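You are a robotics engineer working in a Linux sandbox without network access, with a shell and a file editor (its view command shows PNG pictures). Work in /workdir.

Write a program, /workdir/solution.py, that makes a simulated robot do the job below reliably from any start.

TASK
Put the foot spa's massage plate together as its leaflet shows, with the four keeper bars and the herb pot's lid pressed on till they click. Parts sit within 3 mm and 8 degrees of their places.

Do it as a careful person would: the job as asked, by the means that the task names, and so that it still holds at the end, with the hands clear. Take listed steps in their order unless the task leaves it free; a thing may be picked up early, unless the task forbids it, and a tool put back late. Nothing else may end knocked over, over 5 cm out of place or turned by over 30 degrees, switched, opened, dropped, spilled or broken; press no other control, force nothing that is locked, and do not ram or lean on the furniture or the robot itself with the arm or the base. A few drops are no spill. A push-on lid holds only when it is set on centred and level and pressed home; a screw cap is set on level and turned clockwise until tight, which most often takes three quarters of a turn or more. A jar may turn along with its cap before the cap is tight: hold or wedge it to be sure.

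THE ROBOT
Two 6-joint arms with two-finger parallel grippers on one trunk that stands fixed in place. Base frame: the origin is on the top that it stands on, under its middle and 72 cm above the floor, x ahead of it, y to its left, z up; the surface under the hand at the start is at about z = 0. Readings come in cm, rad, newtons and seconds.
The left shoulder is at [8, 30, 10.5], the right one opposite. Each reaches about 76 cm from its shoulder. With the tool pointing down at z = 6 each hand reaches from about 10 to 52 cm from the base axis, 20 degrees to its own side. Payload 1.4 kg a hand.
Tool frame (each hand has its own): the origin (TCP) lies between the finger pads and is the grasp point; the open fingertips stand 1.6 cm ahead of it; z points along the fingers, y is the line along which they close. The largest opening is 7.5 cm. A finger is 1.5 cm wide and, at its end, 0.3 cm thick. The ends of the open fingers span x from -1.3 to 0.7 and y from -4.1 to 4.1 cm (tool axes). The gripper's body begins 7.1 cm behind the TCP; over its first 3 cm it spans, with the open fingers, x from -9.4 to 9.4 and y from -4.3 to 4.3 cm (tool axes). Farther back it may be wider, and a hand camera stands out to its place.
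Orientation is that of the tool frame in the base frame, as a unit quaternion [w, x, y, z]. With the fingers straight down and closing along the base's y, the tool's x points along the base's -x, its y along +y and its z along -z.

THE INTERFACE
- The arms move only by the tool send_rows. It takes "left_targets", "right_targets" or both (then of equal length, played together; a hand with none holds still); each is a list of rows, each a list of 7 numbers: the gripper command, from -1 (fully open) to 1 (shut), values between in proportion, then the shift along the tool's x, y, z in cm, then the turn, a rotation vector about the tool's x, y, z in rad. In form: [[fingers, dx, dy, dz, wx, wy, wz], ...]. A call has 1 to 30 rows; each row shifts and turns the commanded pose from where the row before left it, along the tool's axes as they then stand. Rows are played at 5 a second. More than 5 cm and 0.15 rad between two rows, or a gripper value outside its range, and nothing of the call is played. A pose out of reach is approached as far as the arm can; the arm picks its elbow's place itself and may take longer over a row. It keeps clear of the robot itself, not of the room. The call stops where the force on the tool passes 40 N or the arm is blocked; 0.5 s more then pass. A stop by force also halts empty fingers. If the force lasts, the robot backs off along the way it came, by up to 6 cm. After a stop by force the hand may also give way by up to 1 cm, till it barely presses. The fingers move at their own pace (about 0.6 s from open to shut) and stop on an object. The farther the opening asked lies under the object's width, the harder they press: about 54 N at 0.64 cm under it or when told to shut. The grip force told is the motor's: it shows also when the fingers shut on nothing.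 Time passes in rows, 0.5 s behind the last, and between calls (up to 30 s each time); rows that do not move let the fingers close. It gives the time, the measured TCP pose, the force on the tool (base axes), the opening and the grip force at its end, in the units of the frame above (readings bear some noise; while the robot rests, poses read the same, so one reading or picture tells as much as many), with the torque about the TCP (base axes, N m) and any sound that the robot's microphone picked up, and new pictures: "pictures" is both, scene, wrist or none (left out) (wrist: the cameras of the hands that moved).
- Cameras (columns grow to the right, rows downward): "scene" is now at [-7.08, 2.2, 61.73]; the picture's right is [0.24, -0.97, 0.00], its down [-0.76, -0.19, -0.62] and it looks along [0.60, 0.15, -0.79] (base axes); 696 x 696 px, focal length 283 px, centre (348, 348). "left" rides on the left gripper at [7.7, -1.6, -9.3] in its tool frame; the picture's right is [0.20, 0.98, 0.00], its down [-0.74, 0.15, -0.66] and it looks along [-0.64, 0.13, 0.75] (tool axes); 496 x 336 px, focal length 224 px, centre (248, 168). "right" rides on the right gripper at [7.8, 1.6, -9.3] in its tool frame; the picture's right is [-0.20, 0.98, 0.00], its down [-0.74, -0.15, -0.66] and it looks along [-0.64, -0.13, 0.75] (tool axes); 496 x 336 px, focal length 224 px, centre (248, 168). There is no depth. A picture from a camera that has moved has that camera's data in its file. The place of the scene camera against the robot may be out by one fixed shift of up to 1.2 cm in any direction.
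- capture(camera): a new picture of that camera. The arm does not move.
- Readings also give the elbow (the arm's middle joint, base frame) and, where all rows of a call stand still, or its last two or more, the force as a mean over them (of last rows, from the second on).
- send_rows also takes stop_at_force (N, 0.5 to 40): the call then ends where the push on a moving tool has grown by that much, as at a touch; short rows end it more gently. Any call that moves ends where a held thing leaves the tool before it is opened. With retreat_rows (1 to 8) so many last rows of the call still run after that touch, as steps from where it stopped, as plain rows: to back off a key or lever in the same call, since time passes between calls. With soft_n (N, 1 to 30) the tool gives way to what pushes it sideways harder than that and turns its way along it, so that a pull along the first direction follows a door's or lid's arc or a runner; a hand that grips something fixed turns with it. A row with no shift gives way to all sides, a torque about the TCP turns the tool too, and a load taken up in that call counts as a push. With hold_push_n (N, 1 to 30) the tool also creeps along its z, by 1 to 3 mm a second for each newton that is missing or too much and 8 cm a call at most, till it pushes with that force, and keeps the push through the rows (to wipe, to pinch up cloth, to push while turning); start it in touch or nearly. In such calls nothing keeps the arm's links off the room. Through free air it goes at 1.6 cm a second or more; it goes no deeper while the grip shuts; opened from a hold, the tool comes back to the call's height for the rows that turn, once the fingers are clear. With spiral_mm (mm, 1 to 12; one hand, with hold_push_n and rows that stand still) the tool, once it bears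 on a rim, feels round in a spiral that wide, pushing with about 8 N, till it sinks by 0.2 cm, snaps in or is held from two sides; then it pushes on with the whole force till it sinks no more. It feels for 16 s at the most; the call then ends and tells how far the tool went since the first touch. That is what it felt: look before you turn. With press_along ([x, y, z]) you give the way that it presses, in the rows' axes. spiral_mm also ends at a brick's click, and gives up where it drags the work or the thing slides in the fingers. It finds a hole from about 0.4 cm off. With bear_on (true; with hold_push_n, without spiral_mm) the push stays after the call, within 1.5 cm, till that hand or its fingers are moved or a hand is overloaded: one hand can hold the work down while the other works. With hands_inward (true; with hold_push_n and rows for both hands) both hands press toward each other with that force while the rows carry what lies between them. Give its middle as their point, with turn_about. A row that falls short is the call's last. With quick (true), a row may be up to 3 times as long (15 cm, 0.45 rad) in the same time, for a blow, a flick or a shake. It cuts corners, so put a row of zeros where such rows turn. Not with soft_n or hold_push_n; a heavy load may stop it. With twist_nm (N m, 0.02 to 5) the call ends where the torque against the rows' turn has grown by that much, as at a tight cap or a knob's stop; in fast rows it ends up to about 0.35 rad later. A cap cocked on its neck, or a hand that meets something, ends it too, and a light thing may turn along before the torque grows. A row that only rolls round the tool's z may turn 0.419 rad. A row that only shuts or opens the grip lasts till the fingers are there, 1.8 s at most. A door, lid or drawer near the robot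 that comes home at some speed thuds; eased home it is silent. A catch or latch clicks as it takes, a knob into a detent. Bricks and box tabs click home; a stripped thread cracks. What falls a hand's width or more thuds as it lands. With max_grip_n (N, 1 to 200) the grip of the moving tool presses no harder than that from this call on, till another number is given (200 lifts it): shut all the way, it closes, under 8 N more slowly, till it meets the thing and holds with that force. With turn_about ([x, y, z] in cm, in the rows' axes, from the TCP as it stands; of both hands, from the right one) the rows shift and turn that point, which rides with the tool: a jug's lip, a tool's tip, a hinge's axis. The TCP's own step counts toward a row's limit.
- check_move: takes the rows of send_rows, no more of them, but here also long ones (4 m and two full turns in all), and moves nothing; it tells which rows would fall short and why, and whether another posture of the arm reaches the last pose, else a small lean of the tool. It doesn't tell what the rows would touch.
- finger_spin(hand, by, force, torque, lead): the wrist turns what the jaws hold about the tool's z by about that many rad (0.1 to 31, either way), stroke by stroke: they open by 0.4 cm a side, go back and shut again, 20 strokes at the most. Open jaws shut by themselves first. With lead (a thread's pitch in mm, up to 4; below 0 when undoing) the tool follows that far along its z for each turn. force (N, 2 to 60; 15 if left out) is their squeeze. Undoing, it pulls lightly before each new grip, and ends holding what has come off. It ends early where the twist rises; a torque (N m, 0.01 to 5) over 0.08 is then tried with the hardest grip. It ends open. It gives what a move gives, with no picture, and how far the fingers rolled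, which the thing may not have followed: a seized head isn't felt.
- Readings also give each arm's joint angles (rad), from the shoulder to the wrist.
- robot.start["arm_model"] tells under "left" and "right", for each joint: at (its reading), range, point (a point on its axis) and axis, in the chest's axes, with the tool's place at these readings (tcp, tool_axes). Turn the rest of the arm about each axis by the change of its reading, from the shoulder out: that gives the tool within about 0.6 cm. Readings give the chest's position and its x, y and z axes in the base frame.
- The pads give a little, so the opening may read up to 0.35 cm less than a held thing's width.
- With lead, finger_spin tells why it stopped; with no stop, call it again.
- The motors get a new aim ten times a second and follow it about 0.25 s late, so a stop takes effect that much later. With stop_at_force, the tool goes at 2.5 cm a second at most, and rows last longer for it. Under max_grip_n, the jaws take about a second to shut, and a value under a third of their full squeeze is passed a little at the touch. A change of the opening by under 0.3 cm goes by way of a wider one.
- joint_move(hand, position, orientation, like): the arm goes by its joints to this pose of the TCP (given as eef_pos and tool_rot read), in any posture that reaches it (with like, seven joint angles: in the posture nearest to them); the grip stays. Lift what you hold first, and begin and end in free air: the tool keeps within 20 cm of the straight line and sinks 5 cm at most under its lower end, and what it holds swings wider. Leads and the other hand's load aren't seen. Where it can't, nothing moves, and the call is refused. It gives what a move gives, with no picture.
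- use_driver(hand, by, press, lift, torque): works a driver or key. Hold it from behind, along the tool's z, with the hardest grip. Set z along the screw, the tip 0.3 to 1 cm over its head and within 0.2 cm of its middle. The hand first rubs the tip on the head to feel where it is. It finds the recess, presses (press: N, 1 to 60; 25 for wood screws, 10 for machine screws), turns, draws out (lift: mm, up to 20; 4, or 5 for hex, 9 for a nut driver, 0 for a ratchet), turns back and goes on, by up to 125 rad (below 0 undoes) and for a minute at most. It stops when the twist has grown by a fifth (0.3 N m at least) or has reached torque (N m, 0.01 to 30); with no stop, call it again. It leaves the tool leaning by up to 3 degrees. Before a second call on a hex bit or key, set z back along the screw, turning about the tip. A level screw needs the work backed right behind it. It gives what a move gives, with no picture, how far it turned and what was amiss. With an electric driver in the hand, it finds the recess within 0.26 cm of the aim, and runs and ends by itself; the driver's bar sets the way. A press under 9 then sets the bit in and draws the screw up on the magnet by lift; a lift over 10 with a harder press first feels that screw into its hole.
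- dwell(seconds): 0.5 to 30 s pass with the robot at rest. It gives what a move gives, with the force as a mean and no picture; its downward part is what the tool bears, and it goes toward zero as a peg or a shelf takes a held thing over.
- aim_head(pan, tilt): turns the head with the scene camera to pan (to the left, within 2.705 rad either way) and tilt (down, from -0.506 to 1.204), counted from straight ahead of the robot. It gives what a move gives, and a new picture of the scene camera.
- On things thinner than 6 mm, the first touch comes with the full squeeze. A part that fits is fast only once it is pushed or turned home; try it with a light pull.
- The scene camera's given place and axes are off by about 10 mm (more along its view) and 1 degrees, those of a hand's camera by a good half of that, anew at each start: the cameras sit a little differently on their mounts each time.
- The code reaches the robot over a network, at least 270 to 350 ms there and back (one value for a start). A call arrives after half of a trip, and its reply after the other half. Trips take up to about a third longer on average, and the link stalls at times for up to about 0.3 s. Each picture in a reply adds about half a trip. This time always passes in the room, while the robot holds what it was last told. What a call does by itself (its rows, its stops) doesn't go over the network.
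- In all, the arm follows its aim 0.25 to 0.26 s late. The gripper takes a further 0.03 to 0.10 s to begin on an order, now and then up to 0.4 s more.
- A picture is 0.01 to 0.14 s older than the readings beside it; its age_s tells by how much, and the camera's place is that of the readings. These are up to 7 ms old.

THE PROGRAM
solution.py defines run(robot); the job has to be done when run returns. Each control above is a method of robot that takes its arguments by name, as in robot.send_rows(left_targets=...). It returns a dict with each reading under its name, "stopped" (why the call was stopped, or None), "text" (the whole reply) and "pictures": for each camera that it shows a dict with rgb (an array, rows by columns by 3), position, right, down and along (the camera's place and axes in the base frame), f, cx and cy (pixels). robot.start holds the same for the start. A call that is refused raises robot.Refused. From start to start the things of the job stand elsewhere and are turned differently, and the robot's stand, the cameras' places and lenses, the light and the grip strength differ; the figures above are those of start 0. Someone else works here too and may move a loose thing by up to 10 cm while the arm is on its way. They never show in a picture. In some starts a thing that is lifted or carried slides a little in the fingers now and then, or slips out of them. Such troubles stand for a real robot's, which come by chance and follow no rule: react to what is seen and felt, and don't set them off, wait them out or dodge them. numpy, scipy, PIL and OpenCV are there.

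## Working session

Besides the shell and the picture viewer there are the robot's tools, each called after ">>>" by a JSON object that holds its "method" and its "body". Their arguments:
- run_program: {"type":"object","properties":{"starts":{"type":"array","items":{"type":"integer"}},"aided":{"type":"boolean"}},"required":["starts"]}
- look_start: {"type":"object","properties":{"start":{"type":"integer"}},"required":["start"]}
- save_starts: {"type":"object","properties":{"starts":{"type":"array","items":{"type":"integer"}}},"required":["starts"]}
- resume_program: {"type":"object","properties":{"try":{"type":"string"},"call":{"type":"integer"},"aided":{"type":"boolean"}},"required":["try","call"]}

Start 0 reads:
t: 0.0
left_eef_pos: [39.85, 29.64, 13.1]
left_tool_rot: [0.002, -0.004, 1.0, -0.004]
left_force: [-0.4, -0.5, -0.3]
left_moment: [-0.02, 0.02, 0.0]
left_gripper_width: 7.46
left_gripper_force: 0.0
left_joint angles: [0.005, 0.435, 0.0, 1.269, 1.435, 1.564, 0.014]
left_elbow: [19.0, 29.74, 34.4]
right_eef_pos: [40.0, -29.72, 13.06]
right_tool_rot: [0.004, 0.005, 1.0, 0.004]
right_force: [-0.5, -0.1, 0.3]
right_moment: [0.0, -0.03, 0.0]
right_gripper_width: 7.5
right_gripper_force: 0.1
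right_joint angles: [0.003, 0.435, 0.0, 1.271, 1.429, 1.564, 0.014]
right_elbow: [18.95, -29.69, 34.26]
chest position: [0.02, 0.0, 10.5]
chest axes: [[1.0, 0.0, 0.0], [0.0, 1.0, 0.0], [0.0, 0.0, 1.0]]
head pan, tilt: [0.241, 0.906]
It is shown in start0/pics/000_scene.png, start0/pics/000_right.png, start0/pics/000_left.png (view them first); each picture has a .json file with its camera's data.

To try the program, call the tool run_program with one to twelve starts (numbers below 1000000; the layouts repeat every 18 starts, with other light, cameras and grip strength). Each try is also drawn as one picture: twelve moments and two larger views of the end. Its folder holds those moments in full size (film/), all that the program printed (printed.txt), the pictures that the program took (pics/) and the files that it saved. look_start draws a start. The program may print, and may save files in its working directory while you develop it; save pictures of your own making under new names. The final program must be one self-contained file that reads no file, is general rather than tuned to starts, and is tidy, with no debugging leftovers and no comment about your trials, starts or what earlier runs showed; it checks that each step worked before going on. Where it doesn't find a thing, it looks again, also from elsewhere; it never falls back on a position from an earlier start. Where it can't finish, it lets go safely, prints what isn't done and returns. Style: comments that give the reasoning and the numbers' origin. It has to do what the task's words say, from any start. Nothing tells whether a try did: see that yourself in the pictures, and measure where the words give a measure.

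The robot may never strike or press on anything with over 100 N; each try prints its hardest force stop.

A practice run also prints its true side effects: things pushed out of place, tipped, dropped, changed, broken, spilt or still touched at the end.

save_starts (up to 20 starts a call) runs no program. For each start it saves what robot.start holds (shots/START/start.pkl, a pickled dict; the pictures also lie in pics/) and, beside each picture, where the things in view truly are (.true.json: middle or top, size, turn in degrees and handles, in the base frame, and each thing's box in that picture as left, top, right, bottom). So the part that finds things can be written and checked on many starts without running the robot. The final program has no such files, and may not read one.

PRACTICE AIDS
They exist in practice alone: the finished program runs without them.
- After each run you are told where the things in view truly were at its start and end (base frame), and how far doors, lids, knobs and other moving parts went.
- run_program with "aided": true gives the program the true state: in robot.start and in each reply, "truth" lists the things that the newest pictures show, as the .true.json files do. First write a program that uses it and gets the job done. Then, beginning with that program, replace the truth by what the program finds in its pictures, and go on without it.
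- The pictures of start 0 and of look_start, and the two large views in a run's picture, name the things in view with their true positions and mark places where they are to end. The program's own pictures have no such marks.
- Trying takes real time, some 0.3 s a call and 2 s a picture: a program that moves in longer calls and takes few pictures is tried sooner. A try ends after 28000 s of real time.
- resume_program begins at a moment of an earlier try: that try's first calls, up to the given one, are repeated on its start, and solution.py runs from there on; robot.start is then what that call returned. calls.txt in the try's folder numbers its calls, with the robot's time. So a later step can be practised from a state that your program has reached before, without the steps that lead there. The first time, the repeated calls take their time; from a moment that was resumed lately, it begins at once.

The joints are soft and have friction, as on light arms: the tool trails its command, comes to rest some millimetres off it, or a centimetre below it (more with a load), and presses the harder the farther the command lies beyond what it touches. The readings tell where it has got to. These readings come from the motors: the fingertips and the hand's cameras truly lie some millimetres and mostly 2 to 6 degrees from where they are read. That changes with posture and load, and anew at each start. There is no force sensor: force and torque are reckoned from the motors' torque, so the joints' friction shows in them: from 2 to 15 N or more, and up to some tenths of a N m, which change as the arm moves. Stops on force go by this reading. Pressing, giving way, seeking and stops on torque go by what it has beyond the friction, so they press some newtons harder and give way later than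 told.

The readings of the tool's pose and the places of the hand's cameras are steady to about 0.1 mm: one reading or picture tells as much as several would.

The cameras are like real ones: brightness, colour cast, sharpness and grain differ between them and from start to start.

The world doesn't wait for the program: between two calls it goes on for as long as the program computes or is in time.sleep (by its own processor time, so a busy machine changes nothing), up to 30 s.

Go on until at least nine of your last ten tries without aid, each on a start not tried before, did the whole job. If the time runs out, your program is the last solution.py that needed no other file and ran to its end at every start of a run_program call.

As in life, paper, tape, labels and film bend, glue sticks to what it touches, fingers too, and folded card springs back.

```bash
cd /workdir; ls -laR . | head -50; cat start0/pics/*.json; nproc; free -g; python3 -V
```

```text
.:
total 16
drwxr-xr-x  4 agent agent 4096 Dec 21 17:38 .
drwxr-xr-x 22 root  root  4096 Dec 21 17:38 ..
drwxr-xr-x  2 agent agent 4096 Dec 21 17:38 pics
drwxr-xr-x  3 agent agent 4096 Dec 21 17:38 start0

./pics:
total 8
drwxr-xr-x 2 agent agent 4096 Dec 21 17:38 .
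drwxr-xr-x 4 agent agent 4096 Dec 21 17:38 ..

./start0:
total 12
drwxr-xr-x 3 agent agent 4096 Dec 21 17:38 .
drwxr-xr-x 4 agent agent 4096 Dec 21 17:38 ..
drwxr-xr-x 2 agent agent 4096 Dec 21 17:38 pics

./start0/pics:
total 1180
drwxr-xr-x 2 agent agent   4096 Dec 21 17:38 .
drwxr-xr-x 3 agent agent   4096 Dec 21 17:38 ..
-rw-r--r-- 1 agent agent    193 Jan  1  1970 000_left.json
-rw-r--r-- 1 agent agent 240741 Jan  1  1970 000_left.png
-rw-r--r-- 1 agent agent    196 Jan  1  1970 000_right.json
-rw-r--r-- 1 agent agent 261984 Jan  1  1970 000_right.png
-rw-r--r-- 1 agent agent    191 Jan  1  1970 000_scene.json
-rw-r--r-- 1 agent agent 681624 Jan  1  1970 000_scene.png
{"position": [32.09, 28.05, 22.51], "right": [-0.213, 0.977, -0.0075], "down": [0.7339, 0.165, 0.6589], "along": [0.6451, 0.1348, -0.7521], "f": 223.8, "cx": 248.0, "cy": 168.0, "age_s": 0.085}{"position": [32.15, -28.12, 22.38], "right": [0.2125, 0.9771, 0.009], "down": [0.7313, -0.1651, 0.6618], "along": [0.6482, -0.1341, -0.7496], "f": 223.8, "cx": 248.0, "cy": 168.0, "age_s": 0.072}{"position": [-7.08, 2.2, 61.73], "right": [0.2392, -0.971, 0.0], "down": [-0.7642, -0.1883, -0.6169], "along": [0.599, 0.1476, -0.7871], "f": 283.4, "cx": 348.0, "cy": 348.0, "age_s": 0.095}2
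               total        used        free      shared  buff/cache   available
Mem:               3           0           3           0           0           3
Swap:              0           0           0
Python 3.13.15
```

View /workdir/start0/pics/000_scene.png

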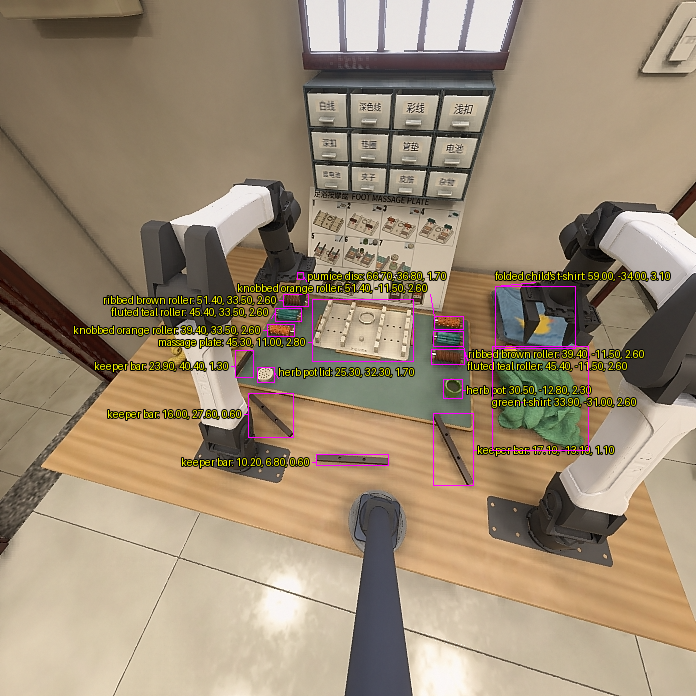

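View /workdir/start0/pics/000_right.png

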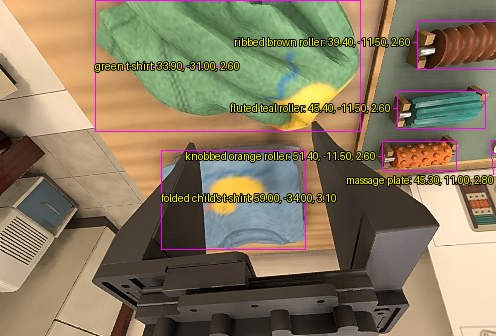

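View /workdir/start0/pics/000_left.png

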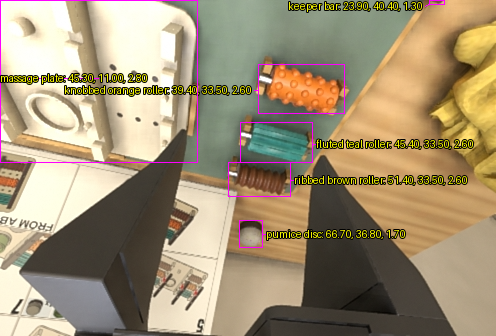

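>>> {"method": "save_starts", "body": {"starts": [0,1,2,3,4,5,6,7,8,9,10,11,12,13,14,15,16,17]}}

```text
shots/0: start.pkl, pics/000_scene.true.json, pics/000_right.true.json, pics/000_left.true.json
shots/1: start.pkl, pics/000_scene.true.json, pics/000_right.true.json, pics/000_left.true.json
shots/2: start.pkl, pics/000_scene.true.json, pics/000_right.true.json, pics/000_left.true.json
shots/3: start.pkl, pics/000_scene.true.json, pics/000_right.true.json, pics/000_left.true.json
shots/4: start.pkl, pics/000_scene.true.json, pics/000_right.true.json, pics/000_left.true.json
shots/5: start.pkl, pics/000_scene.true.json, pics/000_right.true.json, pics/000_left.true.json
shots/6: start.pkl, pics/000_scene.true.json, pics/000_right.true.json, pics/000_left.true.json
shots/7: start.pkl, pics/000_scene.true.json, pics/000_right.true.json, pics/000_left.true.json
shots/8: start.pkl, pics/000_scene.true.json, pics/000_right.true.json, pics/000_left.true.json
shots/9: start.pkl, pics/000_scene.true.json, pics/000_right.true.json, pics/000_left.true.json
shots/10: start.pkl, pics/000_scene.true.json, pics/000_right.true.json, pics/000_left.true.json
shots/11: start.pkl, pics/000_scene.true.json, pics/000_right.true.json, pics/000_left.true.json
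shots/12: start.pkl, pics/000_scene.true.json, pics/000_right.true.json, pics/000_left.true.json
shots/13: start.pkl, pics/000_scene.true.json, pics/000_right.true.json, pics/000_left.true.json
shots/14: start.pkl, pics/000_scene.true.json, pics/000_right.true.json, pics/000_left.true.json
shots/15: start.pkl, pics/000_scene.true.json, pics/000_right.true.json, pics/000_left.true.json
shots/16: start.pkl, pics/000_scene.true.json, pics/000_right.true.json, pics/000_left.true.json
shots/17: start.pkl, pics/000_scene.true.json, pics/000_right.true.json, pics/000_left.true.json
```

>>> {"method": "look_start", "body": {"start": 1}}

```text
t: 0.0
left_eef_pos: [39.96, 29.64, 11.28]
left_tool_rot: [0.004, -0.004, 1.0, -0.004]
left_force: [-0.4, -0.5, 0.3]
left_moment: [0.01, -0.03, -0.03]
left_gripper_width: 7.52
left_gripper_force: 0.0
left_joint angles: [0.005, 0.428, 0.0, 1.353, 1.354, 1.562, 0.012]
left_elbow: [18.94, 29.76, 34.4]
right_eef_pos: [39.99, -29.73, 13.08]
right_tool_rot: [0.004, 0.005, 1.0, 0.003]
right_force: [-0.5, -0.6, 0.8]
right_moment: [-0.01, -0.03, -0.02]
right_gripper_width: 7.5
right_gripper_force: 0.0
right_joint angles: [0.003, 0.435, 0.0, 1.271, 1.429, 1.566, 0.014]
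right_elbow: [19.06, -30.18, 34.52]
chest position: [0.01, -0.01, 10.49]
chest axes: [[1.0, 0.0, 0.0], [0.0, 1.0, 0.0], [0.0, 0.0, 1.0]]
head pan, tilt: [-0.087, 0.949]
pictures: runs/002_start1/pics/000_scene.png, runs/002_start1/pics/000_right.png, runs/002_start1/pics/000_left.png
```

```bash
cd /workdir; ls -R shots/0 runs; cat shots/0/pics/000_scene.true.json; echo; cat shots/0/pics/000_left.true.json; python3 -c "
import pickle
d=pickle.load(open('shots/0/start.pkl','rb'))
for k,v in d.items():
    if k=='pictures':
        for c,p in v.items(): print(c,{a:(b if a!='rgb' else b.shape) for a,b in p.items()})
    else: print(k,repr(v))
"; pip list 2>/dev/null
```

```text
runs:
002_start1

runs/002_start1:
pics

runs/002_start1/pics:
000_left.json
000_left.png
000_right.json
000_right.png
000_scene.json
000_scene.png

shots/0:
pics
start.pkl

shots/0/pics:
000_left.json
000_left.png
000_left.true.json
000_right.json
000_right.png
000_right.true.json
000_scene.json
000_scene.png
000_scene.true.json
{"time_s": 0.0, "things": [{"name": "ribbed brown roller", "centre": [51.4, 33.5, 2.6], "size": [7.8, 3.0, 3.0], "yaw": -90.0, "tilt": 11, "foot_top_z": [0.8, 4.4], "box": [283, 294, 308, 306]}, {"name": "ribbed brown roller", "centre": [39.4, -11.5, 2.6], "size": [7.8, 3.0, 3.0], "yaw": -90.0, "tilt": 11, "foot_top_z": [0.8, 4.4], "box": [431, 349, 464, 364]}, {"name": "knobbed orange roller", "centre": [51.4, -11.5, 2.6], "size": [7.8, 3.0, 3.0], "yaw": -90.0, "tilt": 11, "foot_top_z": [0.8, 4.4], "box": [434, 316, 463, 329]}, {"name": "knobbed orange roller", "centre": [39.4, 33.5, 2.6], "size": [7.8, 3.0, 3.0], "yaw": -90.0, "tilt": 11, "foot_top_z": [0.8, 4.4], "box": [267, 324, 294, 336]}, {"name": "fluted teal roller", "centre": [45.4, 33.5, 2.6], "size": [7.8, 3.0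, 3.0], "yaw": -90.0, "tilt": 11, "foot_top_z": [0.8, 4.4], "box": [275, 308, 301, 321]}, {"name": "fluted teal roller", "centre": [45.4, -11.5, 2.6], "size": [7.8, 3.0, 3.0], "yaw": -90.0, "tilt": 11, "foot_top_z": [0.8, 4.4], "box": [433, 331, 463, 346]}, {"name": "pumice disc", "centre": [66.7, 36.8, 1.7], "size": [4.2, 4.0, 3.4], "yaw": 164.0, "tilt": 0, "foot_top_z": [0.0, 3.4], "box": [297, 272, 303, 279]}, {"name": "herb pot", "centre": [30.5, -12.8, 2.3], "size": [3.8, 3.8, 2.8], "yaw": -177.0, "tilt": 0, "foot_top_z": [0.9, 3.7], "box": [443, 379, 462, 398]}, {"name": "keeper bar", "centre": [10.2, 6.8, 0.6], "size": [1.2, 15.0, 1.1], "yaw": -171.0, "tilt": 0, "foot_top_z": [0.0, 1.1], "box": [316, 454, 388, 465]}, {"name": "keeper bar", "centre": [23.9, 40.4, 1.3], "size": [1.2, 15.0, 1.1], "yaw": 78.0, "tilt": 24, "foot_top_z": [0.0, 2.6], "box": [235, 350, 253, 377]}, {"name": "keeper bar", "centre": [17.1, -13.1, 1.1], "size": [1.2, 15.0, 1.1], "yaw": -60.0, "tilt": 5, "foot_top_z": [0.0, 2.2], "box": [433, 413, 473, 485]}, {"name": "keeper bar", "centre": [16.0, 27.6, 0.6], "size": [1.2, 15.0, 1.1], "yaw": -29.0, "tilt": 0, "foot_top_z": [0.0, 1.1], "box": [248, 393, 293, 437]}, {"name": "herb pot lid", "centre": [25.3, 32.3, 1.7], "size": [4.0, 4.0, 1.6], "yaw": 133.0, "tilt": 0, "foot_top_z": [0.9, 2.5], "box": [257, 367, 274, 382]}, {"name": "green t-shirt", "centre": [33.9, -31.0, 2.6], "corners": [[23.4, -39.6, 0.2], [38.7, -40.9, 0.5], [43.9, -25.0, 4.4], [24.0, -23.7, 1.2]], "top_z": 7.5, "box": [492, 346, 588, 450]}, {"name": "folded child's t-shirt", "centre": [59.0, -34.0, 3.1], "size": [18.9, 22.9, 2.1], "yaw": -89.0, "tilt": 0, "foot_top_z": [2.1, 4.2], "box": [495, 286, 575, 348]}, {"name": "massage plate", "centre": [45.3, 11.0, 2.8], "size":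 [26.0, 17.0, 3.7], "yaw": -90.0, "tilt": 0, "foot_top_z": [0.9, 4.6], "box": [312, 299, 413, 361]}]}
{"time_s": 0.0, "things": [{"name": "ribbed brown roller", "centre": [51.4, 33.5, 2.6], "size": [7.8, 3.0, 3.0], "yaw": -90.0, "tilt": 11, "foot_top_z": [0.8, 4.4], "box": [228, 162, 290, 196]}, {"name": "ribbed brown roller", "centre": [39.4, -11.5, 2.6], "size": [7.8, 3.0, 3.0], "yaw": -90.0, "tilt": 11, "foot_top_z": [0.8, 4.4]}, {"name": "knobbed orange roller", "centre": [51.4, -11.5, 2.6], "size": [7.8, 3.0, 3.0], "yaw": -90.0, "tilt": 11, "foot_top_z": [0.8, 4.4]}, {"name": "knobbed orange roller", "centre": [39.4, 33.5, 2.6], "size": [7.8, 3.0, 3.0], "yaw": -90.0, "tilt": 11, "foot_top_z": [0.8, 4.4], "box": [258, 64, 344, 113]}, {"name": "fluted teal roller", "centre": [45.4, 33.5, 2.6], "size": [7.8, 3.0, 3.0], "yaw": -90.0, "tilt": 11, "foot_top_z": [0.8, 4.4], "box": [240, 122, 312, 162]}, {"name": "fluted teal roller", "centre": [45.4, -11.5, 2.6], "size": [7.8, 3.0, 3.0], "yaw": -90.0, "tilt": 11, "foot_top_z": [0.8, 4.4]}, {"name": "pumice disc", "centre": [66.7, 36.8, 1.7], "size": [4.2, 4.0, 3.4], "yaw": 164.0, "tilt": 0, "foot_top_z": [0.0, 3.4], "box": [239, 220, 262, 247]}, {"name": "herb pot", "centre": [30.5, -12.8, 2.3], "size": [3.8, 3.8, 2.8], "yaw": -177.0, "tilt": 0, "foot_top_z": [0.9, 3.7]}, {"name": "keeper bar", "centre": [10.2, 6.8, 0.6], "size": [1.2, 15.0, 1.1], "yaw": -171.0, "tilt": 0, "foot_top_z": [0.0, 1.1]}, {"name": "keeper bar", "centre": [23.9, 40.4, 1.3], "size": [1.2, 15.0, 1.1], "yaw": 78.0, "tilt": 24, "foot_top_z": [0.0, 2.6], "box": [429, 0, 444, 4]}, {"name": "keeper bar", "centre": [17.1, -13.1, 1.1], "size": [1.2, 15.0, 1.1], "yaw": -60.0, "tilt": 5, "foot_top_z": [0.0, 2.2]}, {"name": "keeper bar", "centre": [16.0, 27.6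, 0.6], "size": [1.2, 15.0, 1.1], "yaw": -29.0, "tilt": 0, "foot_top_z": [0.0, 1.1]}, {"name": "herb pot lid", "centre": [25.3, 32.3, 1.7], "size": [4.0, 4.0, 1.6], "yaw": 133.0, "tilt": 0, "foot_top_z": [0.9, 2.5]}, {"name": "green t-shirt", "centre": [33.9, -31.0, 2.6], "corners": [[23.4, -39.6, 0.2], [38.7, -40.9, 0.5], [43.9, -25.0, 4.4], [24.0, -23.7, 1.2]], "top_z": 7.5}, {"name": "folded child's t-shirt", "centre": [59.0, -34.0, 3.1], "size": [18.9, 22.9, 2.1], "yaw": -89.0, "tilt": 0, "foot_top_z": [2.1, 4.2]}, {"name": "massage plate", "centre": [45.3, 11.0, 2.8], "size": [26.0, 17.0, 3.7], "yaw": -90.0, "tilt": 0, "foot_top_z": [0.9, 4.6], "box": [0, 0, 197, 162]}]}stopped None
text 't: 0.0\nleft_eef_pos: [39.85, 29.64, 13.1]\nleft_tool_rot: [0.002, -0.004, 1.0, -0.004]\nleft_force: [-0.4, -0.5, -0.3]\nleft_moment: [-0.02, 0.02, 0.0]\nleft_gripper_width: 7.46\nleft_gripper_force: 0.0\nleft_joint angles: [0.005, 0.435, 0.0, 1.269, 1.435, 1.564, 0.014]\nleft_elbow: [19.0, 29.74, 34.4]\nright_eef_pos: [40.0, -29.72, 13.06]\nright_tool_rot: [0.004, 0.005, 1.0, 0.004]\nright_force: [-0.5, -0.1, 0.3]\nright_moment: [0.0, -0.03, 0.0]\nright_gripper_width: 7.5\nright_gripper_force: 0.1\nright_joint angles: [0.003, 0.435, 0.0, 1.271, 1.429, 1.564, 0.014]\nright_elbow: [18.95, -29.69, 34.26]\nchest position: [0.02, 0.0, 10.5]\nchest axes: [[1.0, 0.0, 0.0], [0.0, 1.0, 0.0], [0.0, 0.0, 1.0]]\nhead pan, tilt: [0.241, 0.906]'
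t 0.0
left_eef_pos [39.85, 29.64, 13.1]
left_tool_rot [0.002, -0.004, 1.0, -0.004]
left_force [-0.4, -0.5, -0.3]
left_moment [-0.02, 0.02, 0.0]
left_gripper_width 7.46
left_gripper_force 0.0
left_joint angles [0.005, 0.435, 0.0, 1.269, 1.435, 1.564, 0.014]
left_elbow [19.0, 29.74, 34.4]
right_eef_pos [40.0, -29.72, 13.06]
right_tool_rot [0.004, 0.005, 1.0, 0.004]
right_force [-0.5, -0.1, 0.3]
right_moment [0.0, -0.03, 0.0]
right_gripper_width 7.5
right_gripper_force 0.1
right_joint angles [0.003, 0.435, 0.0, 1.271, 1.429, 1.564, 0.014]
right_elbow [18.95, -29.69, 34.26]
chest position [0.02, 0.0, 10.5]
chest axes [[1.0, 0.0, 0.0], [0.0, 1.0, 0.0], [0.0, 0.0, 1.0]]
head pan, tilt [0.241, 0.906]
scene {'position': array([-7.08,  2.2 , 61.73]), 'right': array([ 0.2392, -0.971 ,  0.    ]), 'down': array([-0.7642, -0.1883, -0.6169]), 'along': array([ 0.599 ,  0.1476, -0.7871]), 'f': 283.4, 'cx': 348.0, 'cy': 348.0, 'age_s': 0.095, 'rgb': (696, 696, 3)}
right {'position': array([ 32.15, -28.12,  22.38]), 'right': array([0.2125, 0.9771, 0.009 ]), 'down': array([ 0.7313, -0.1651,  0.6618]), 'along': array([ 0.6482, -0.1341, -0.7496]), 'f': 223.8, 'cx': 248.0, 'cy': 168.0, 'age_s': 0.072, 'rgb': (336, 496, 3)}
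left {'position': array([32.09, 28.05, 22.51]), 'right': array([-0.213 ,  0.977 , -0.0075]), 'down': array([0.7339, 0.165 , 0.6589]), 'along': array([ 0.6451,  0.1348, -0.7521]), 'f': 223.8, 'cx': 248.0, 'cy': 168.0, 'age_s': 0.085, 'rgb': (336, 496, 3)}
arm_model {'left': {'at': [0.00489, 0.43389, 0.0, 1.2692, 1.43484, 1.56329, 0.01449], 'range': [[-2.58309, 3.01942], [-1.53589, 2.05949], [0.0, 0.0], [0.03491, 3.05433], [-1.53589, 1.53589], [0.03491, 3.10669], [-2.05949, 2.05949]], 'point': [[6.0, 30.0, -4.09], [8.0, 29.99, 0.0], [8.0, 29.99, 0.0], [19.1, 29.93, 23.96], [44.18, 29.81, 26.67], [48.15, 29.79, 19.29], [44.21, 29.78, 15.74]], 'axis': [[0.0, 0.0, -1.0], [0.005, 1.0, 0.0], [0.0, 0.0, 0.0], [0.005, 1.0, 0.0], [0.005, 1.0, 0.0], [1.0, -0.005, 0.0036], [-0.0036, 0.0076, 1.0]], 'slides': [False, False, False, False, False, False, False], 'tcp': [39.86, 29.64, 2.63], 'tool_axes': [[-1.0, -0.0095, -0.0035], [-0.0095, 0.9999, -0.0076], [0.0036, -0.0076, -1.0]]}, 'right': {'at': [0.00349, 0.43406, 0.0, 1.27095, 1.42855, 1.56434, 0.01414], 'range': [[-2.58309, 3.01942], [-1.53589, 2.05949], [0.0, 0.0], [0.03491, 3.05433], [-1.53589, 1.53589], [0.03491, 3.10669], [-2.05949, 2.05949]], 'point': [[6.0, -30.0, -4.09], [8.0, -29.99, 0.0], [8.0, -29.99, 0.0], [19.1, -29.95, 23.96], [44.18, -29.87, 26.62], [48.19, -29.86, 19.26], [44.27, -29.85, 15.69]], 'axis': [[0.0, 0.0, 1.0], [-0.0034, 1.0, 0.0], [0.0, 0.0, 0.0], [-0.0034, 1.0, 0.0], [-0.0034, 1.0, 0.0], [-1.0, -0.0034, -0.008], [0.008, 0.0066, -0.9999]], 'slides': [False, False, False, False, False, False, False], 'tcp': [39.98, -29.71, 2.56], 'tool_axes': [[-0.9999, 0.0107, -0.0079], [0.0107, 0.9999, 0.0066], [0.008, 0.0066, -0.9999]]}}
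```

View /workdir/runs/002_start1/pics/000_scene.png

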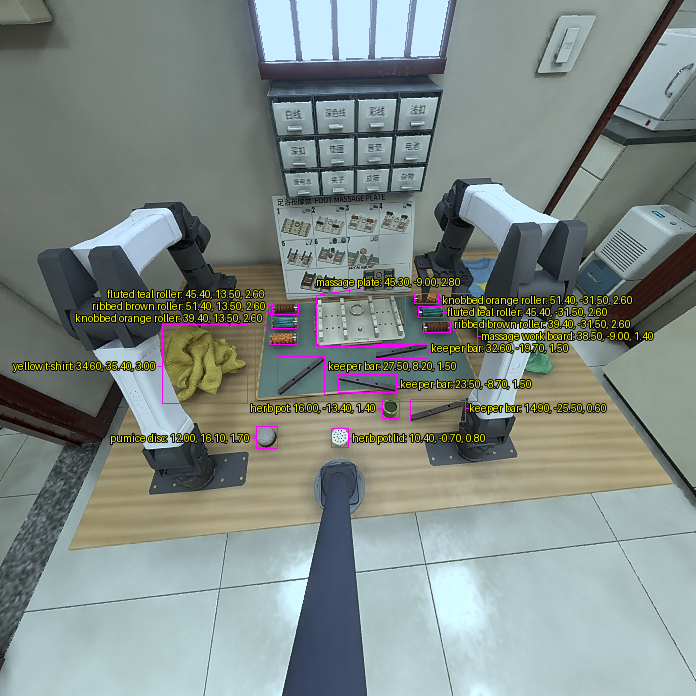

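```bash
cd /workdir; cat > /tmp/list.py <<'E'
import json,pickle
for s in range(18):
    th={}
    seen=set()
    print('--- start',s, pickle.load(open(f'shots/{s}/start.pkl','rb'))['head pan, tilt'], json.load(open(f'shots/{s}/pics/000_scene.json')))
    for c in ['scene','left','right']:
        for t in json.load(open(f'shots/{s}/pics/000_{c}.true.json'))['things']:
            k=(t['name'],tuple(t['centre']))
            if k in seen: continue
            seen.add(k)
            print('  ',t['name'],t['centre'],t.get('size'),t.get('yaw'),t.get('tilt'),t.get('foot_top_z'), 'box' in t)
E
python3 /tmp/list.py | head -120
```

```text
--- start 0 [0.241, 0.906] {'position': [-7.08, 2.2, 61.73], 'right': [0.2392, -0.971, 0.0], 'down': [-0.7642, -0.1883, -0.6169], 'along': [0.599, 0.1476, -0.7871], 'f': 283.4, 'cx': 348.0, 'cy': 348.0, 'age_s': 0.095}
   ribbed brown roller [51.4, 33.5, 2.6] [7.8, 3.0, 3.0] -90.0 11 [0.8, 4.4] True
   ribbed brown roller [39.4, -11.5, 2.6] [7.8, 3.0, 3.0] -90.0 11 [0.8, 4.4] True
   knobbed orange roller [51.4, -11.5, 2.6] [7.8, 3.0, 3.0] -90.0 11 [0.8, 4.4] True
   knobbed orange roller [39.4, 33.5, 2.6] [7.8, 3.0, 3.0] -90.0 11 [0.8, 4.4] True
   fluted teal roller [45.4, 33.5, 2.6] [7.8, 3.0, 3.0] -90.0 11 [0.8, 4.4] True
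   fluted teal roller [45.4, -11.5, 2.6] [7.8, 3.0, 3.0] -90.0 11 [0.8, 4.4] True
   pumice disc [66.7, 36.8, 1.7] [4.2, 4.0, 3.4] 164.0 0 [0.0, 3.4] True
   herb pot [30.5, -12.8, 2.3] [3.8, 3.8, 2.8] -177.0 0 [0.9, 3.7] True
   keeper bar [10.2, 6.8, 0.6] [1.2, 15.0, 1.1] -171.0 0 [0.0, 1.1] True
   keeper bar [23.9, 40.4, 1.3] [1.2, 15.0, 1.1] 78.0 24 [0.0, 2.6] True
   keeper bar [17.1, -13.1, 1.1] [1.2, 15.0, 1.1] -60.0 5 [0.0, 2.2] True
   keeper bar [16.0, 27.6, 0.6] [1.2, 15.0, 1.1] -29.0 0 [0.0, 1.1] True
   herb pot lid [25.3, 32.3, 1.7] [4.0, 4.0, 1.6] 133.0 0 [0.9, 2.5] True
   green t-shirt [33.9, -31.0, 2.6] None None None None True
   folded child's t-shirt [59.0, -34.0, 3.1] [18.9, 22.9, 2.1] -89.0 0 [2.1, 4.2] True
   massage plate [45.3, 11.0, 2.8] [26.0, 17.0, 3.7] -90.0 0 [0.9, 4.6] True
--- start 1 [-0.087, 0.949] {'position': [-7.19, -0.77, 61.33], 'right': [-0.0868, -0.9962, 0.0], 'down': [-0.81, 0.0705, -0.5821], 'along': [0.5799, -0.0505, -0.8131], 'f': 259.4, 'cx': 348.0, 'cy': 348.0, 'age_s': 0.034}
   ribbed brown roller [51.4, 13.5, 2.6] [7.8, 3.0, 3.0] -90.0 11 [0.8, 4.4] True
   ribbed brown roller [39.4, -31.5, 2.6] [7.8, 3.0, 3.0] -90.0 11 [0.8, 4.4] True
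   knobbed orange roller [51.4, -31.5, 2.6] [7.8, 3.0, 3.0] -90.0 11 [0.8, 4.4] True
   knobbed orange roller [39.4, 13.5, 2.6] [7.8, 3.0, 3.0] -90.0 11 [0.8, 4.4] True
   fluted teal roller [45.4, 13.5, 2.6] [7.8, 3.0, 3.0] -90.0 11 [0.8, 4.4] True
   fluted teal roller [45.4, -31.5, 2.6] [7.8, 3.0, 3.0] -90.0 11 [0.8, 4.4] True
   pumice disc [12.0, 16.1, 1.7] [4.2, 4.0, 3.4] -127.0 0 [0.0, 3.4] True
   herb pot [16.0, -13.4, 1.4] [3.8, 3.8, 2.8] 81.0 0 [0.0, 2.8] True
   keeper bar [32.6, -19.7, 1.5] [1.2, 15.0, 1.1] 7.0 0 [0.9, 2.0] True
   keeper bar [23.5, -8.7, 1.5] [1.2, 15.0, 1.1] 161.0 0 [0.9, 2.0] True
   keeper bar [14.9, -25.5, 0.6] [1.2, 15.0, 1.1] 11.0 0 [0.0, 1.1] True
   keeper bar [27.5, 8.2, 1.5] [1.2, 15.0, 1.1] -141.0 0 [0.9, 2.0] True
   herb pot lid [10.4, -0.7, 0.8] [4.0, 4.0, 1.6] -143.0 0 [0.0, 1.6] True
   yellow t-shirt [34.6, 35.4, 3.0] None None None None True
   massage plate [45.3, -9.0, 2.8] [26.0, 17.0, 3.7] -90.0 0 [0.9, 4.6] True
   massage work board [38.5, -9.0, 1.4] [58.0, 34.0, 2.8] -90.0 0 [0.0, 2.8] True
--- start 2 [-0.41, 1.059] {'position': [-8.75, -3.15, 60.42], 'right': [-0.3985, -0.9172, 0.0], 'down': [-0.7998, 0.3475, -0.4895], 'along': [0.4489, -0.195, -0.872], 'f': 283.8, 'cx': 348.0, 'cy': 348.0, 'age_s': 0.036}
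   ribbed brown roller [51.4, 8.5, 2.6] [7.8, 3.0, 3.0] -90.0 11 [0.8, 4.4] True
   ribbed brown roller [39.4, -36.5, 2.6] [7.8, 3.0, 3.0] -90.0 11 [0.8, 4.4] True
   knobbed orange roller [51.4, -36.5, 2.6] [7.8, 3.0, 3.0] -90.0 11 [0.8, 4.4] True
   knobbed orange roller [39.4, 8.5, 2.6] [7.8, 3.0, 3.0] -90.0 11 [0.8, 4.4] True
   fluted teal roller [45.4, 8.5, 2.6] [7.8, 3.0, 3.0] -90.0 11 [0.8, 4.4] True
   fluted teal roller [45.4, -36.5, 2.6] [7.8, 3.0, 3.0] -90.0 11 [0.8, 4.4] True
   pumice disc [19.7, -10.7, 2.2] [4.2, 4.0, 3.4] -98.0 15 [-0.1, 4.4] True
   herb pot [31.3, 2.0, 2.3] [3.8, 3.8, 2.8] 117.0 0 [0.9, 3.7] True
   keeper bar [31.7, -26.8, 1.5] [1.2, 15.0, 1.1] -13.0 0 [0.9, 2.0] True
   keeper bar [14.1, -7.7, 0.6] [1.2, 15.0, 1.1] -178.0 0 [0.0, 1.1] True
   keeper bar [25.5, 5.5, 1.5] [1.2, 15.0, 1.1] 2.0 0 [0.9, 2.0] True
   herb pot lid [15.8, -19.5, 0.8] [4.0, 4.0, 1.6] 70.0 0 [0.0, 1.6] True
   yellow t-shirt [34.6, 30.4, 3.0] None None None None True
   massage plate [45.3, -14.0, 2.8] [26.0, 17.0, 3.7] -90.0 0 [0.9, 4.6] True
   massage work board [38.5, -14.0, 1.4] [58.0, 34.0, 2.8] -90.0 0 [0.0, 2.8] True
   green t-shirt [33.9, -56.0, 2.6] None None None None True
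--- start 3 [-0.086, 0.963] {'position': [-7.3, -0.75, 61.21], 'right': [-0.0854, -0.9963, 0.0], 'down': [-0.8181, 0.0701, -0.5709], 'along': [0.5688, -0.0488, -0.8211], 'f': 260.4, 'cx': 348.0, 'cy': 348.0, 'age_s': 0.096}
   ribbed brown roller [51.4, 18.5, 2.6] [7.8, 3.0, 3.0] -90.0 11 [0.8, 4.4] True
   ribbed brown roller [39.4, -26.5, 2.6] [7.8, 3.0, 3.0] -90.0 11 [0.8, 4.4] True
   knobbed orange roller [51.4, -26.5, 2.6] [7.8, 3.0, 3.0] -90.0 11 [0.8, 4.4] True
   knobbed orange roller [39.4, 18.5, 2.6] [7.8, 3.0, 3.0] -90.0 11 [0.8, 4.4] True
   fluted teal roller [45.4, 18.5, 2.6] [7.8, 3.0, 3.0] -90.0 11 [0.8, 4.4] True
   fluted teal roller [45.4, -26.5, 2.6] [7.8, 3.0, 3.0] -90.0 11 [0.8, 4.4] True
   pumice disc [31.2, 10.9, 2.6] [4.2, 4.0, 3.4] 73.0 0 [0.9, 4.3] True
   herb pot [32.0, -23.0, 2.3] [3.8, 3.8, 2.8] 165.0 0 [0.9, 3.7] True
   keeper bar [23.4, -0.7, 1.5] [1.2, 15.0, 1.1] 55.0 0 [0.9, 2.0] True
   keeper bar [11.1, 5.2, 0.6] [1.2, 15.0, 1.1] -172.0 0 [0.0, 1.1] True
   keeper bar [16.2, -22.2, 1.1] [1.2, 15.0, 1.1] 93.0 4 [0.0, 2.2] True
   keeper bar [25.5, 15.5, 1.5] [1.2, 15.0, 1.1] 2.0 0 [0.9, 2.0] True
   herb pot lid [12.1, -10.4, 0.8] [4.0, 4.0, 1.6] -9.0 0 [0.0, 1.6] True
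   yellow t-shirt [34.6, 40.4, 3.0] None None None None True
   green t-shirt [33.9, -46.0, 2.6] None None None None True
   massage plate [45.3, -4.0, 2.8] [26.0, 17.0, 3.7] -90.0 0 [0.9, 4.6] True
--- start 4 [-0.387, 1.018] {'position': [-8.34, -3.13, 60.74], 'right': [-0.3779, -0.9258, 0.0], 'down': [-0.7881, 0.3217, -0.5249], 'along': [0.4859, -0.1984, -0.8512], 'f': 282.5, 'cx': 348.0, 'cy': 348.0, 'age_s': 0.035}
   ribbed brown roller [51.4, 8.5, 2.6] [7.8, 3.0, 3.0] -90.0 11 [0.8, 4.4] True
   ribbed brown roller [39.4, -36.5, 2.6] [7.8, 3.0, 3.0] -90.0 11 [0.8, 4.4] True
   knobbed orange roller [51.4, -36.5, 2.6] [7.8, 3.0, 3.0] -90.0 11 [0.8, 4.4] True
   knobbed orange roller [39.4, 8.5, 2.6] [7.8, 3.0, 3.0] -90.0 11 [0.8, 4.4] True
   fluted teal roller [45.4, 8.5, 2.6] [7.8, 3.0, 3.0] -90.0 11 [0.8, 4.4] True
   fluted teal roller [45.4, -36.5, 2.6] [7.8, 3.0, 3.0] -90.0 11 [0.8, 4.4] True
   pumice disc [24.0, 1.4, 2.6] [4.2, 4.0, 3.4] 50.0 0 [0.9, 4.3] True
   herb pot [20.0, -32.1, 1.9] [3.8, 3.8, 2.8] 159.0 18 [-0.2, 4.0] True
   keeper bar [39.3, -44.2, 0.6] [1.2, 15.0, 1.1] 90.0 0 [0.0, 1.1] True
   keeper bar [20.8, -6.7, 1.4] [1.2, 15.0, 1.1] 93.0 6 [0.0, 2.7] True
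   keeper bar [32.6, -33.5, 1.5] [1.2, 15.0, 1.1] 17.0 0 [0.9, 2.0] True
   keeper bar [17.4, -21.8, 1.1] [1.2, 15.0, 1.1] -82.0 4 [0.0, 2.3] True
   herb pot lid [14.2, -12.8, 0.8] [4.0, 4.0, 1.6] 139.0 0 [0.0, 1.6] True
   yellow t-shirt [34.6, 30.4, 3.0] None None None None True
   massage plate [45.3, -14.0, 2.8] [26.0, 17.0, 3.7] -90.0 0 [0.9, 4.6] True
   massage work board [38.5, -14.0, 1.4] [58.0, 34.0, 2.8] -90.0 0 [0.0, 2.8] True
--- start 5 [-0.099, 0.988] {'position': [-7.51, -0.85, 61.0], 'right': [-0.0998, -0.995, 0.0], 'down': [-0.8306, 0.0833, -0.5506], 'along': [0.5479, -0.0549, -0.8347], 'f': 286.7, 'cx': 348.0, 'cy': 348.0, 'age_s': 0.034}
   ribbed brown roller [46.4, 18.5, 2.6] [7.8, 3.0, 3.0] -90.0 11 [0.8, 4.4] True
   ribbed brown roller [34.4, -26.5, 2.6] [7.8, 3.0, 3.0] -90.0 11 [0.8, 4.4] True
   knobbed orange roller [46.4, -26.5, 2.6] [7.8, 3.0, 3.0] -90.0 11 [0.8, 4.4] True
   knobbed orange roller [34.4, 18.5, 2.6] [7.8, 3.0, 3.0] -90.0 11 [0.8, 4.4] True
   fluted teal roller [40.4, 18.5, 2.6] [7.8, 3.0, 3.0] -90.0 11 [0.8, 4.4] True
   fluted teal roller [40.4, -26.5, 2.6] [7.8, 3.0, 3.0] -90.0 11 [0.8, 4.4] True
   pumice disc [41.2, 26.5, 2.2] [4.2, 4.0, 3.4] -90.0 17 [0.0, 4.4] True
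   herb pot [10.5, -0.1, 1.4] [3.8, 3.8, 2.8] -167.0 0 [0.0, 2.8] True
   keeper bar [11.7, -11.1, 0.6] [1.2, 15.0, 1.1] -157.0 0 [0.0, 1.1] True
   keeper bar [26.5, 15.5, 1.5] [1.2, 15.0, 1.1] -2.0 0 [0.9, 2.0] True
   keeper bar [20.5, -23.5, 1.5] [1.2, 15.0, 1.1] -3.0 0 [0.9, 2.0] True
   keeper bar [21.2, 6.9, 1.5] [1.2, 15.0, 1.1] 178.0 0 [0.9, 2.0] True
   herb pot lid [13.2, 15.1, 0.8] [4.0, 4.0, 1.6] 28.0 0 [0.0, 1.6] True
   yellow t-shirt [29.6, 40.4, 3.0] None None None None True
   green t-shirt [28.9, -46.0, 2.6] None None None None True
   folded child's t-shirt [54.0, -49.0, 3.1] [18.9, 22.9, 2.1] -89.0 0 [2.1, 4.2] True
--- start 6 [-0.188, 1.082] {'position': [-8.44, -1.44, 60.23], 'right': [-0.1876, -0.9822, 0.0], 'down': [-0.8675, 0.1657, -0.4689], 'along': [0.4606, -0.088, -0.8832], 'f': 265.7, 'cx': 348.0, 'cy': 348.0, 'age_s': 0.036}
   ribbed brown roller [51.4, 13.5, 2.6] [7.8, 3.0, 3.0] -90.0 11 [0.8, 4.4] True
   ribbed brown roller [39.4, -31.5, 2.6] [7.8, 3.0, 3.0] -90.0 11 [0.8, 4.4] True
   knobbed orange roller [51.4, -31.5, 2.6] [7.8, 3.0, 3.0] -90.0 11 [0.8, 4.4] True
   knobbed orange roller [39.4, 13.5, 2.6] [7.8, 3.0, 3.0] -90.0 11 [0.8, 4.4] True
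   fluted teal roller [45.4, 13.5, 2.6] [7.8, 3.0, 3.0] -90.0 11 [0.8, 4.4] True
   fluted teal roller [45.4, -31.5, 2.6] [7.8, 3.0, 3.0] -90.0 11 [0.8, 4.4] True
   pumice disc [19.8, -11.5, 2.2] [4.2, 4.0, 3.4] 31.0 16 [-0.2, 4.6] True
   herb pot [30.2, -2.4, 2.3] [3.8, 3.8, 2.8] -38.0 0 [0.9, 3.7] True
   keeper bar [32.8, -32.2, 1.5] [1.2, 15.0, 1.1] -17.0 0 [0.9, 2.0] True
   keeper bar [53.3, 26.4, 0.6] [1.2, 15.0, 1.1] -109.0 0 [0.0, 1.1] True
   keeper bar [20.7, -28.8, 1.2] [1.2, 15.0, 1.1] 167.0 19 [0.0, 2.4] True
   keeper bar [29.5, 14.8, 1.5] [1.2, 15.0, 1.1] -152.0 0 [0.9, 2.0] True
   herb pot lid [14.6, 0.4, 0.8] [4.0, 4.0, 1.6] 106.0 0 [0.0, 1.6] True
   yellow t-shirt [34.6, 35.4, 3.0] None None None None True
   massage plate [45.3, -9.0, 2.8] [26.0, 17.0, 3.7] -90.0 0 [0.9, 4.6] True
   massage work board [38.5, -9.0, 1.4] [58.0, 34.0, 2.8] -90.0 0 [0.0, 2.8] True
--- start 7 [-0.347, 1.0] {'position': [-8.06, -2.87, 60.9], 'right': [-0.3401, -0.9404, 0.0], 'down': [-0.791, 0.2861, -0.5408], 'along': [0.5085, -0.1839, -0.8412], 'f': 281.4, 'cx': 348.0, 'cy': 348.0, 'age_s': 0.048}Traceback (most recent call last):
  File "/tmp/list.py", line 5, in <module>
    print('--- start',s, pickle.load(open(f'shots/{s}/start.pkl','rb'))['head pan, tilt'], json.load(open(f'shots/{s}/pics/000_scene.json')))
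    ~~~~~^^^^^^^^^^^^^^^^^^^^^^^^^^^^^^^^^^^^^^^^^^^^^^^^^^^^^^^^^^^^^^^^^^^^^^^^^^^^^^^^^^^^^^^^^^^^^^^^^^^^^^^^^^^^^^^^^^^^^^^^^^^^^^^^^^^^
BrokenPipeError: [Errno 32] Broken pipe
```

```bash
cd /workdir; mkdir -p v; python3 -c "
from PIL import Image
for k in range(3):
    M=Image.new('RGB',(1392,1260))
    for i in range(6):
        im=Image.open(f'shots/{k*6+i}/pics/000_scene.png').crop((0,130,696,550))
        M.paste(im,((i%2)*696,(i//2)*420))
    M.save(f'v/m{k}.png')
"
```

```text
(no output)
```

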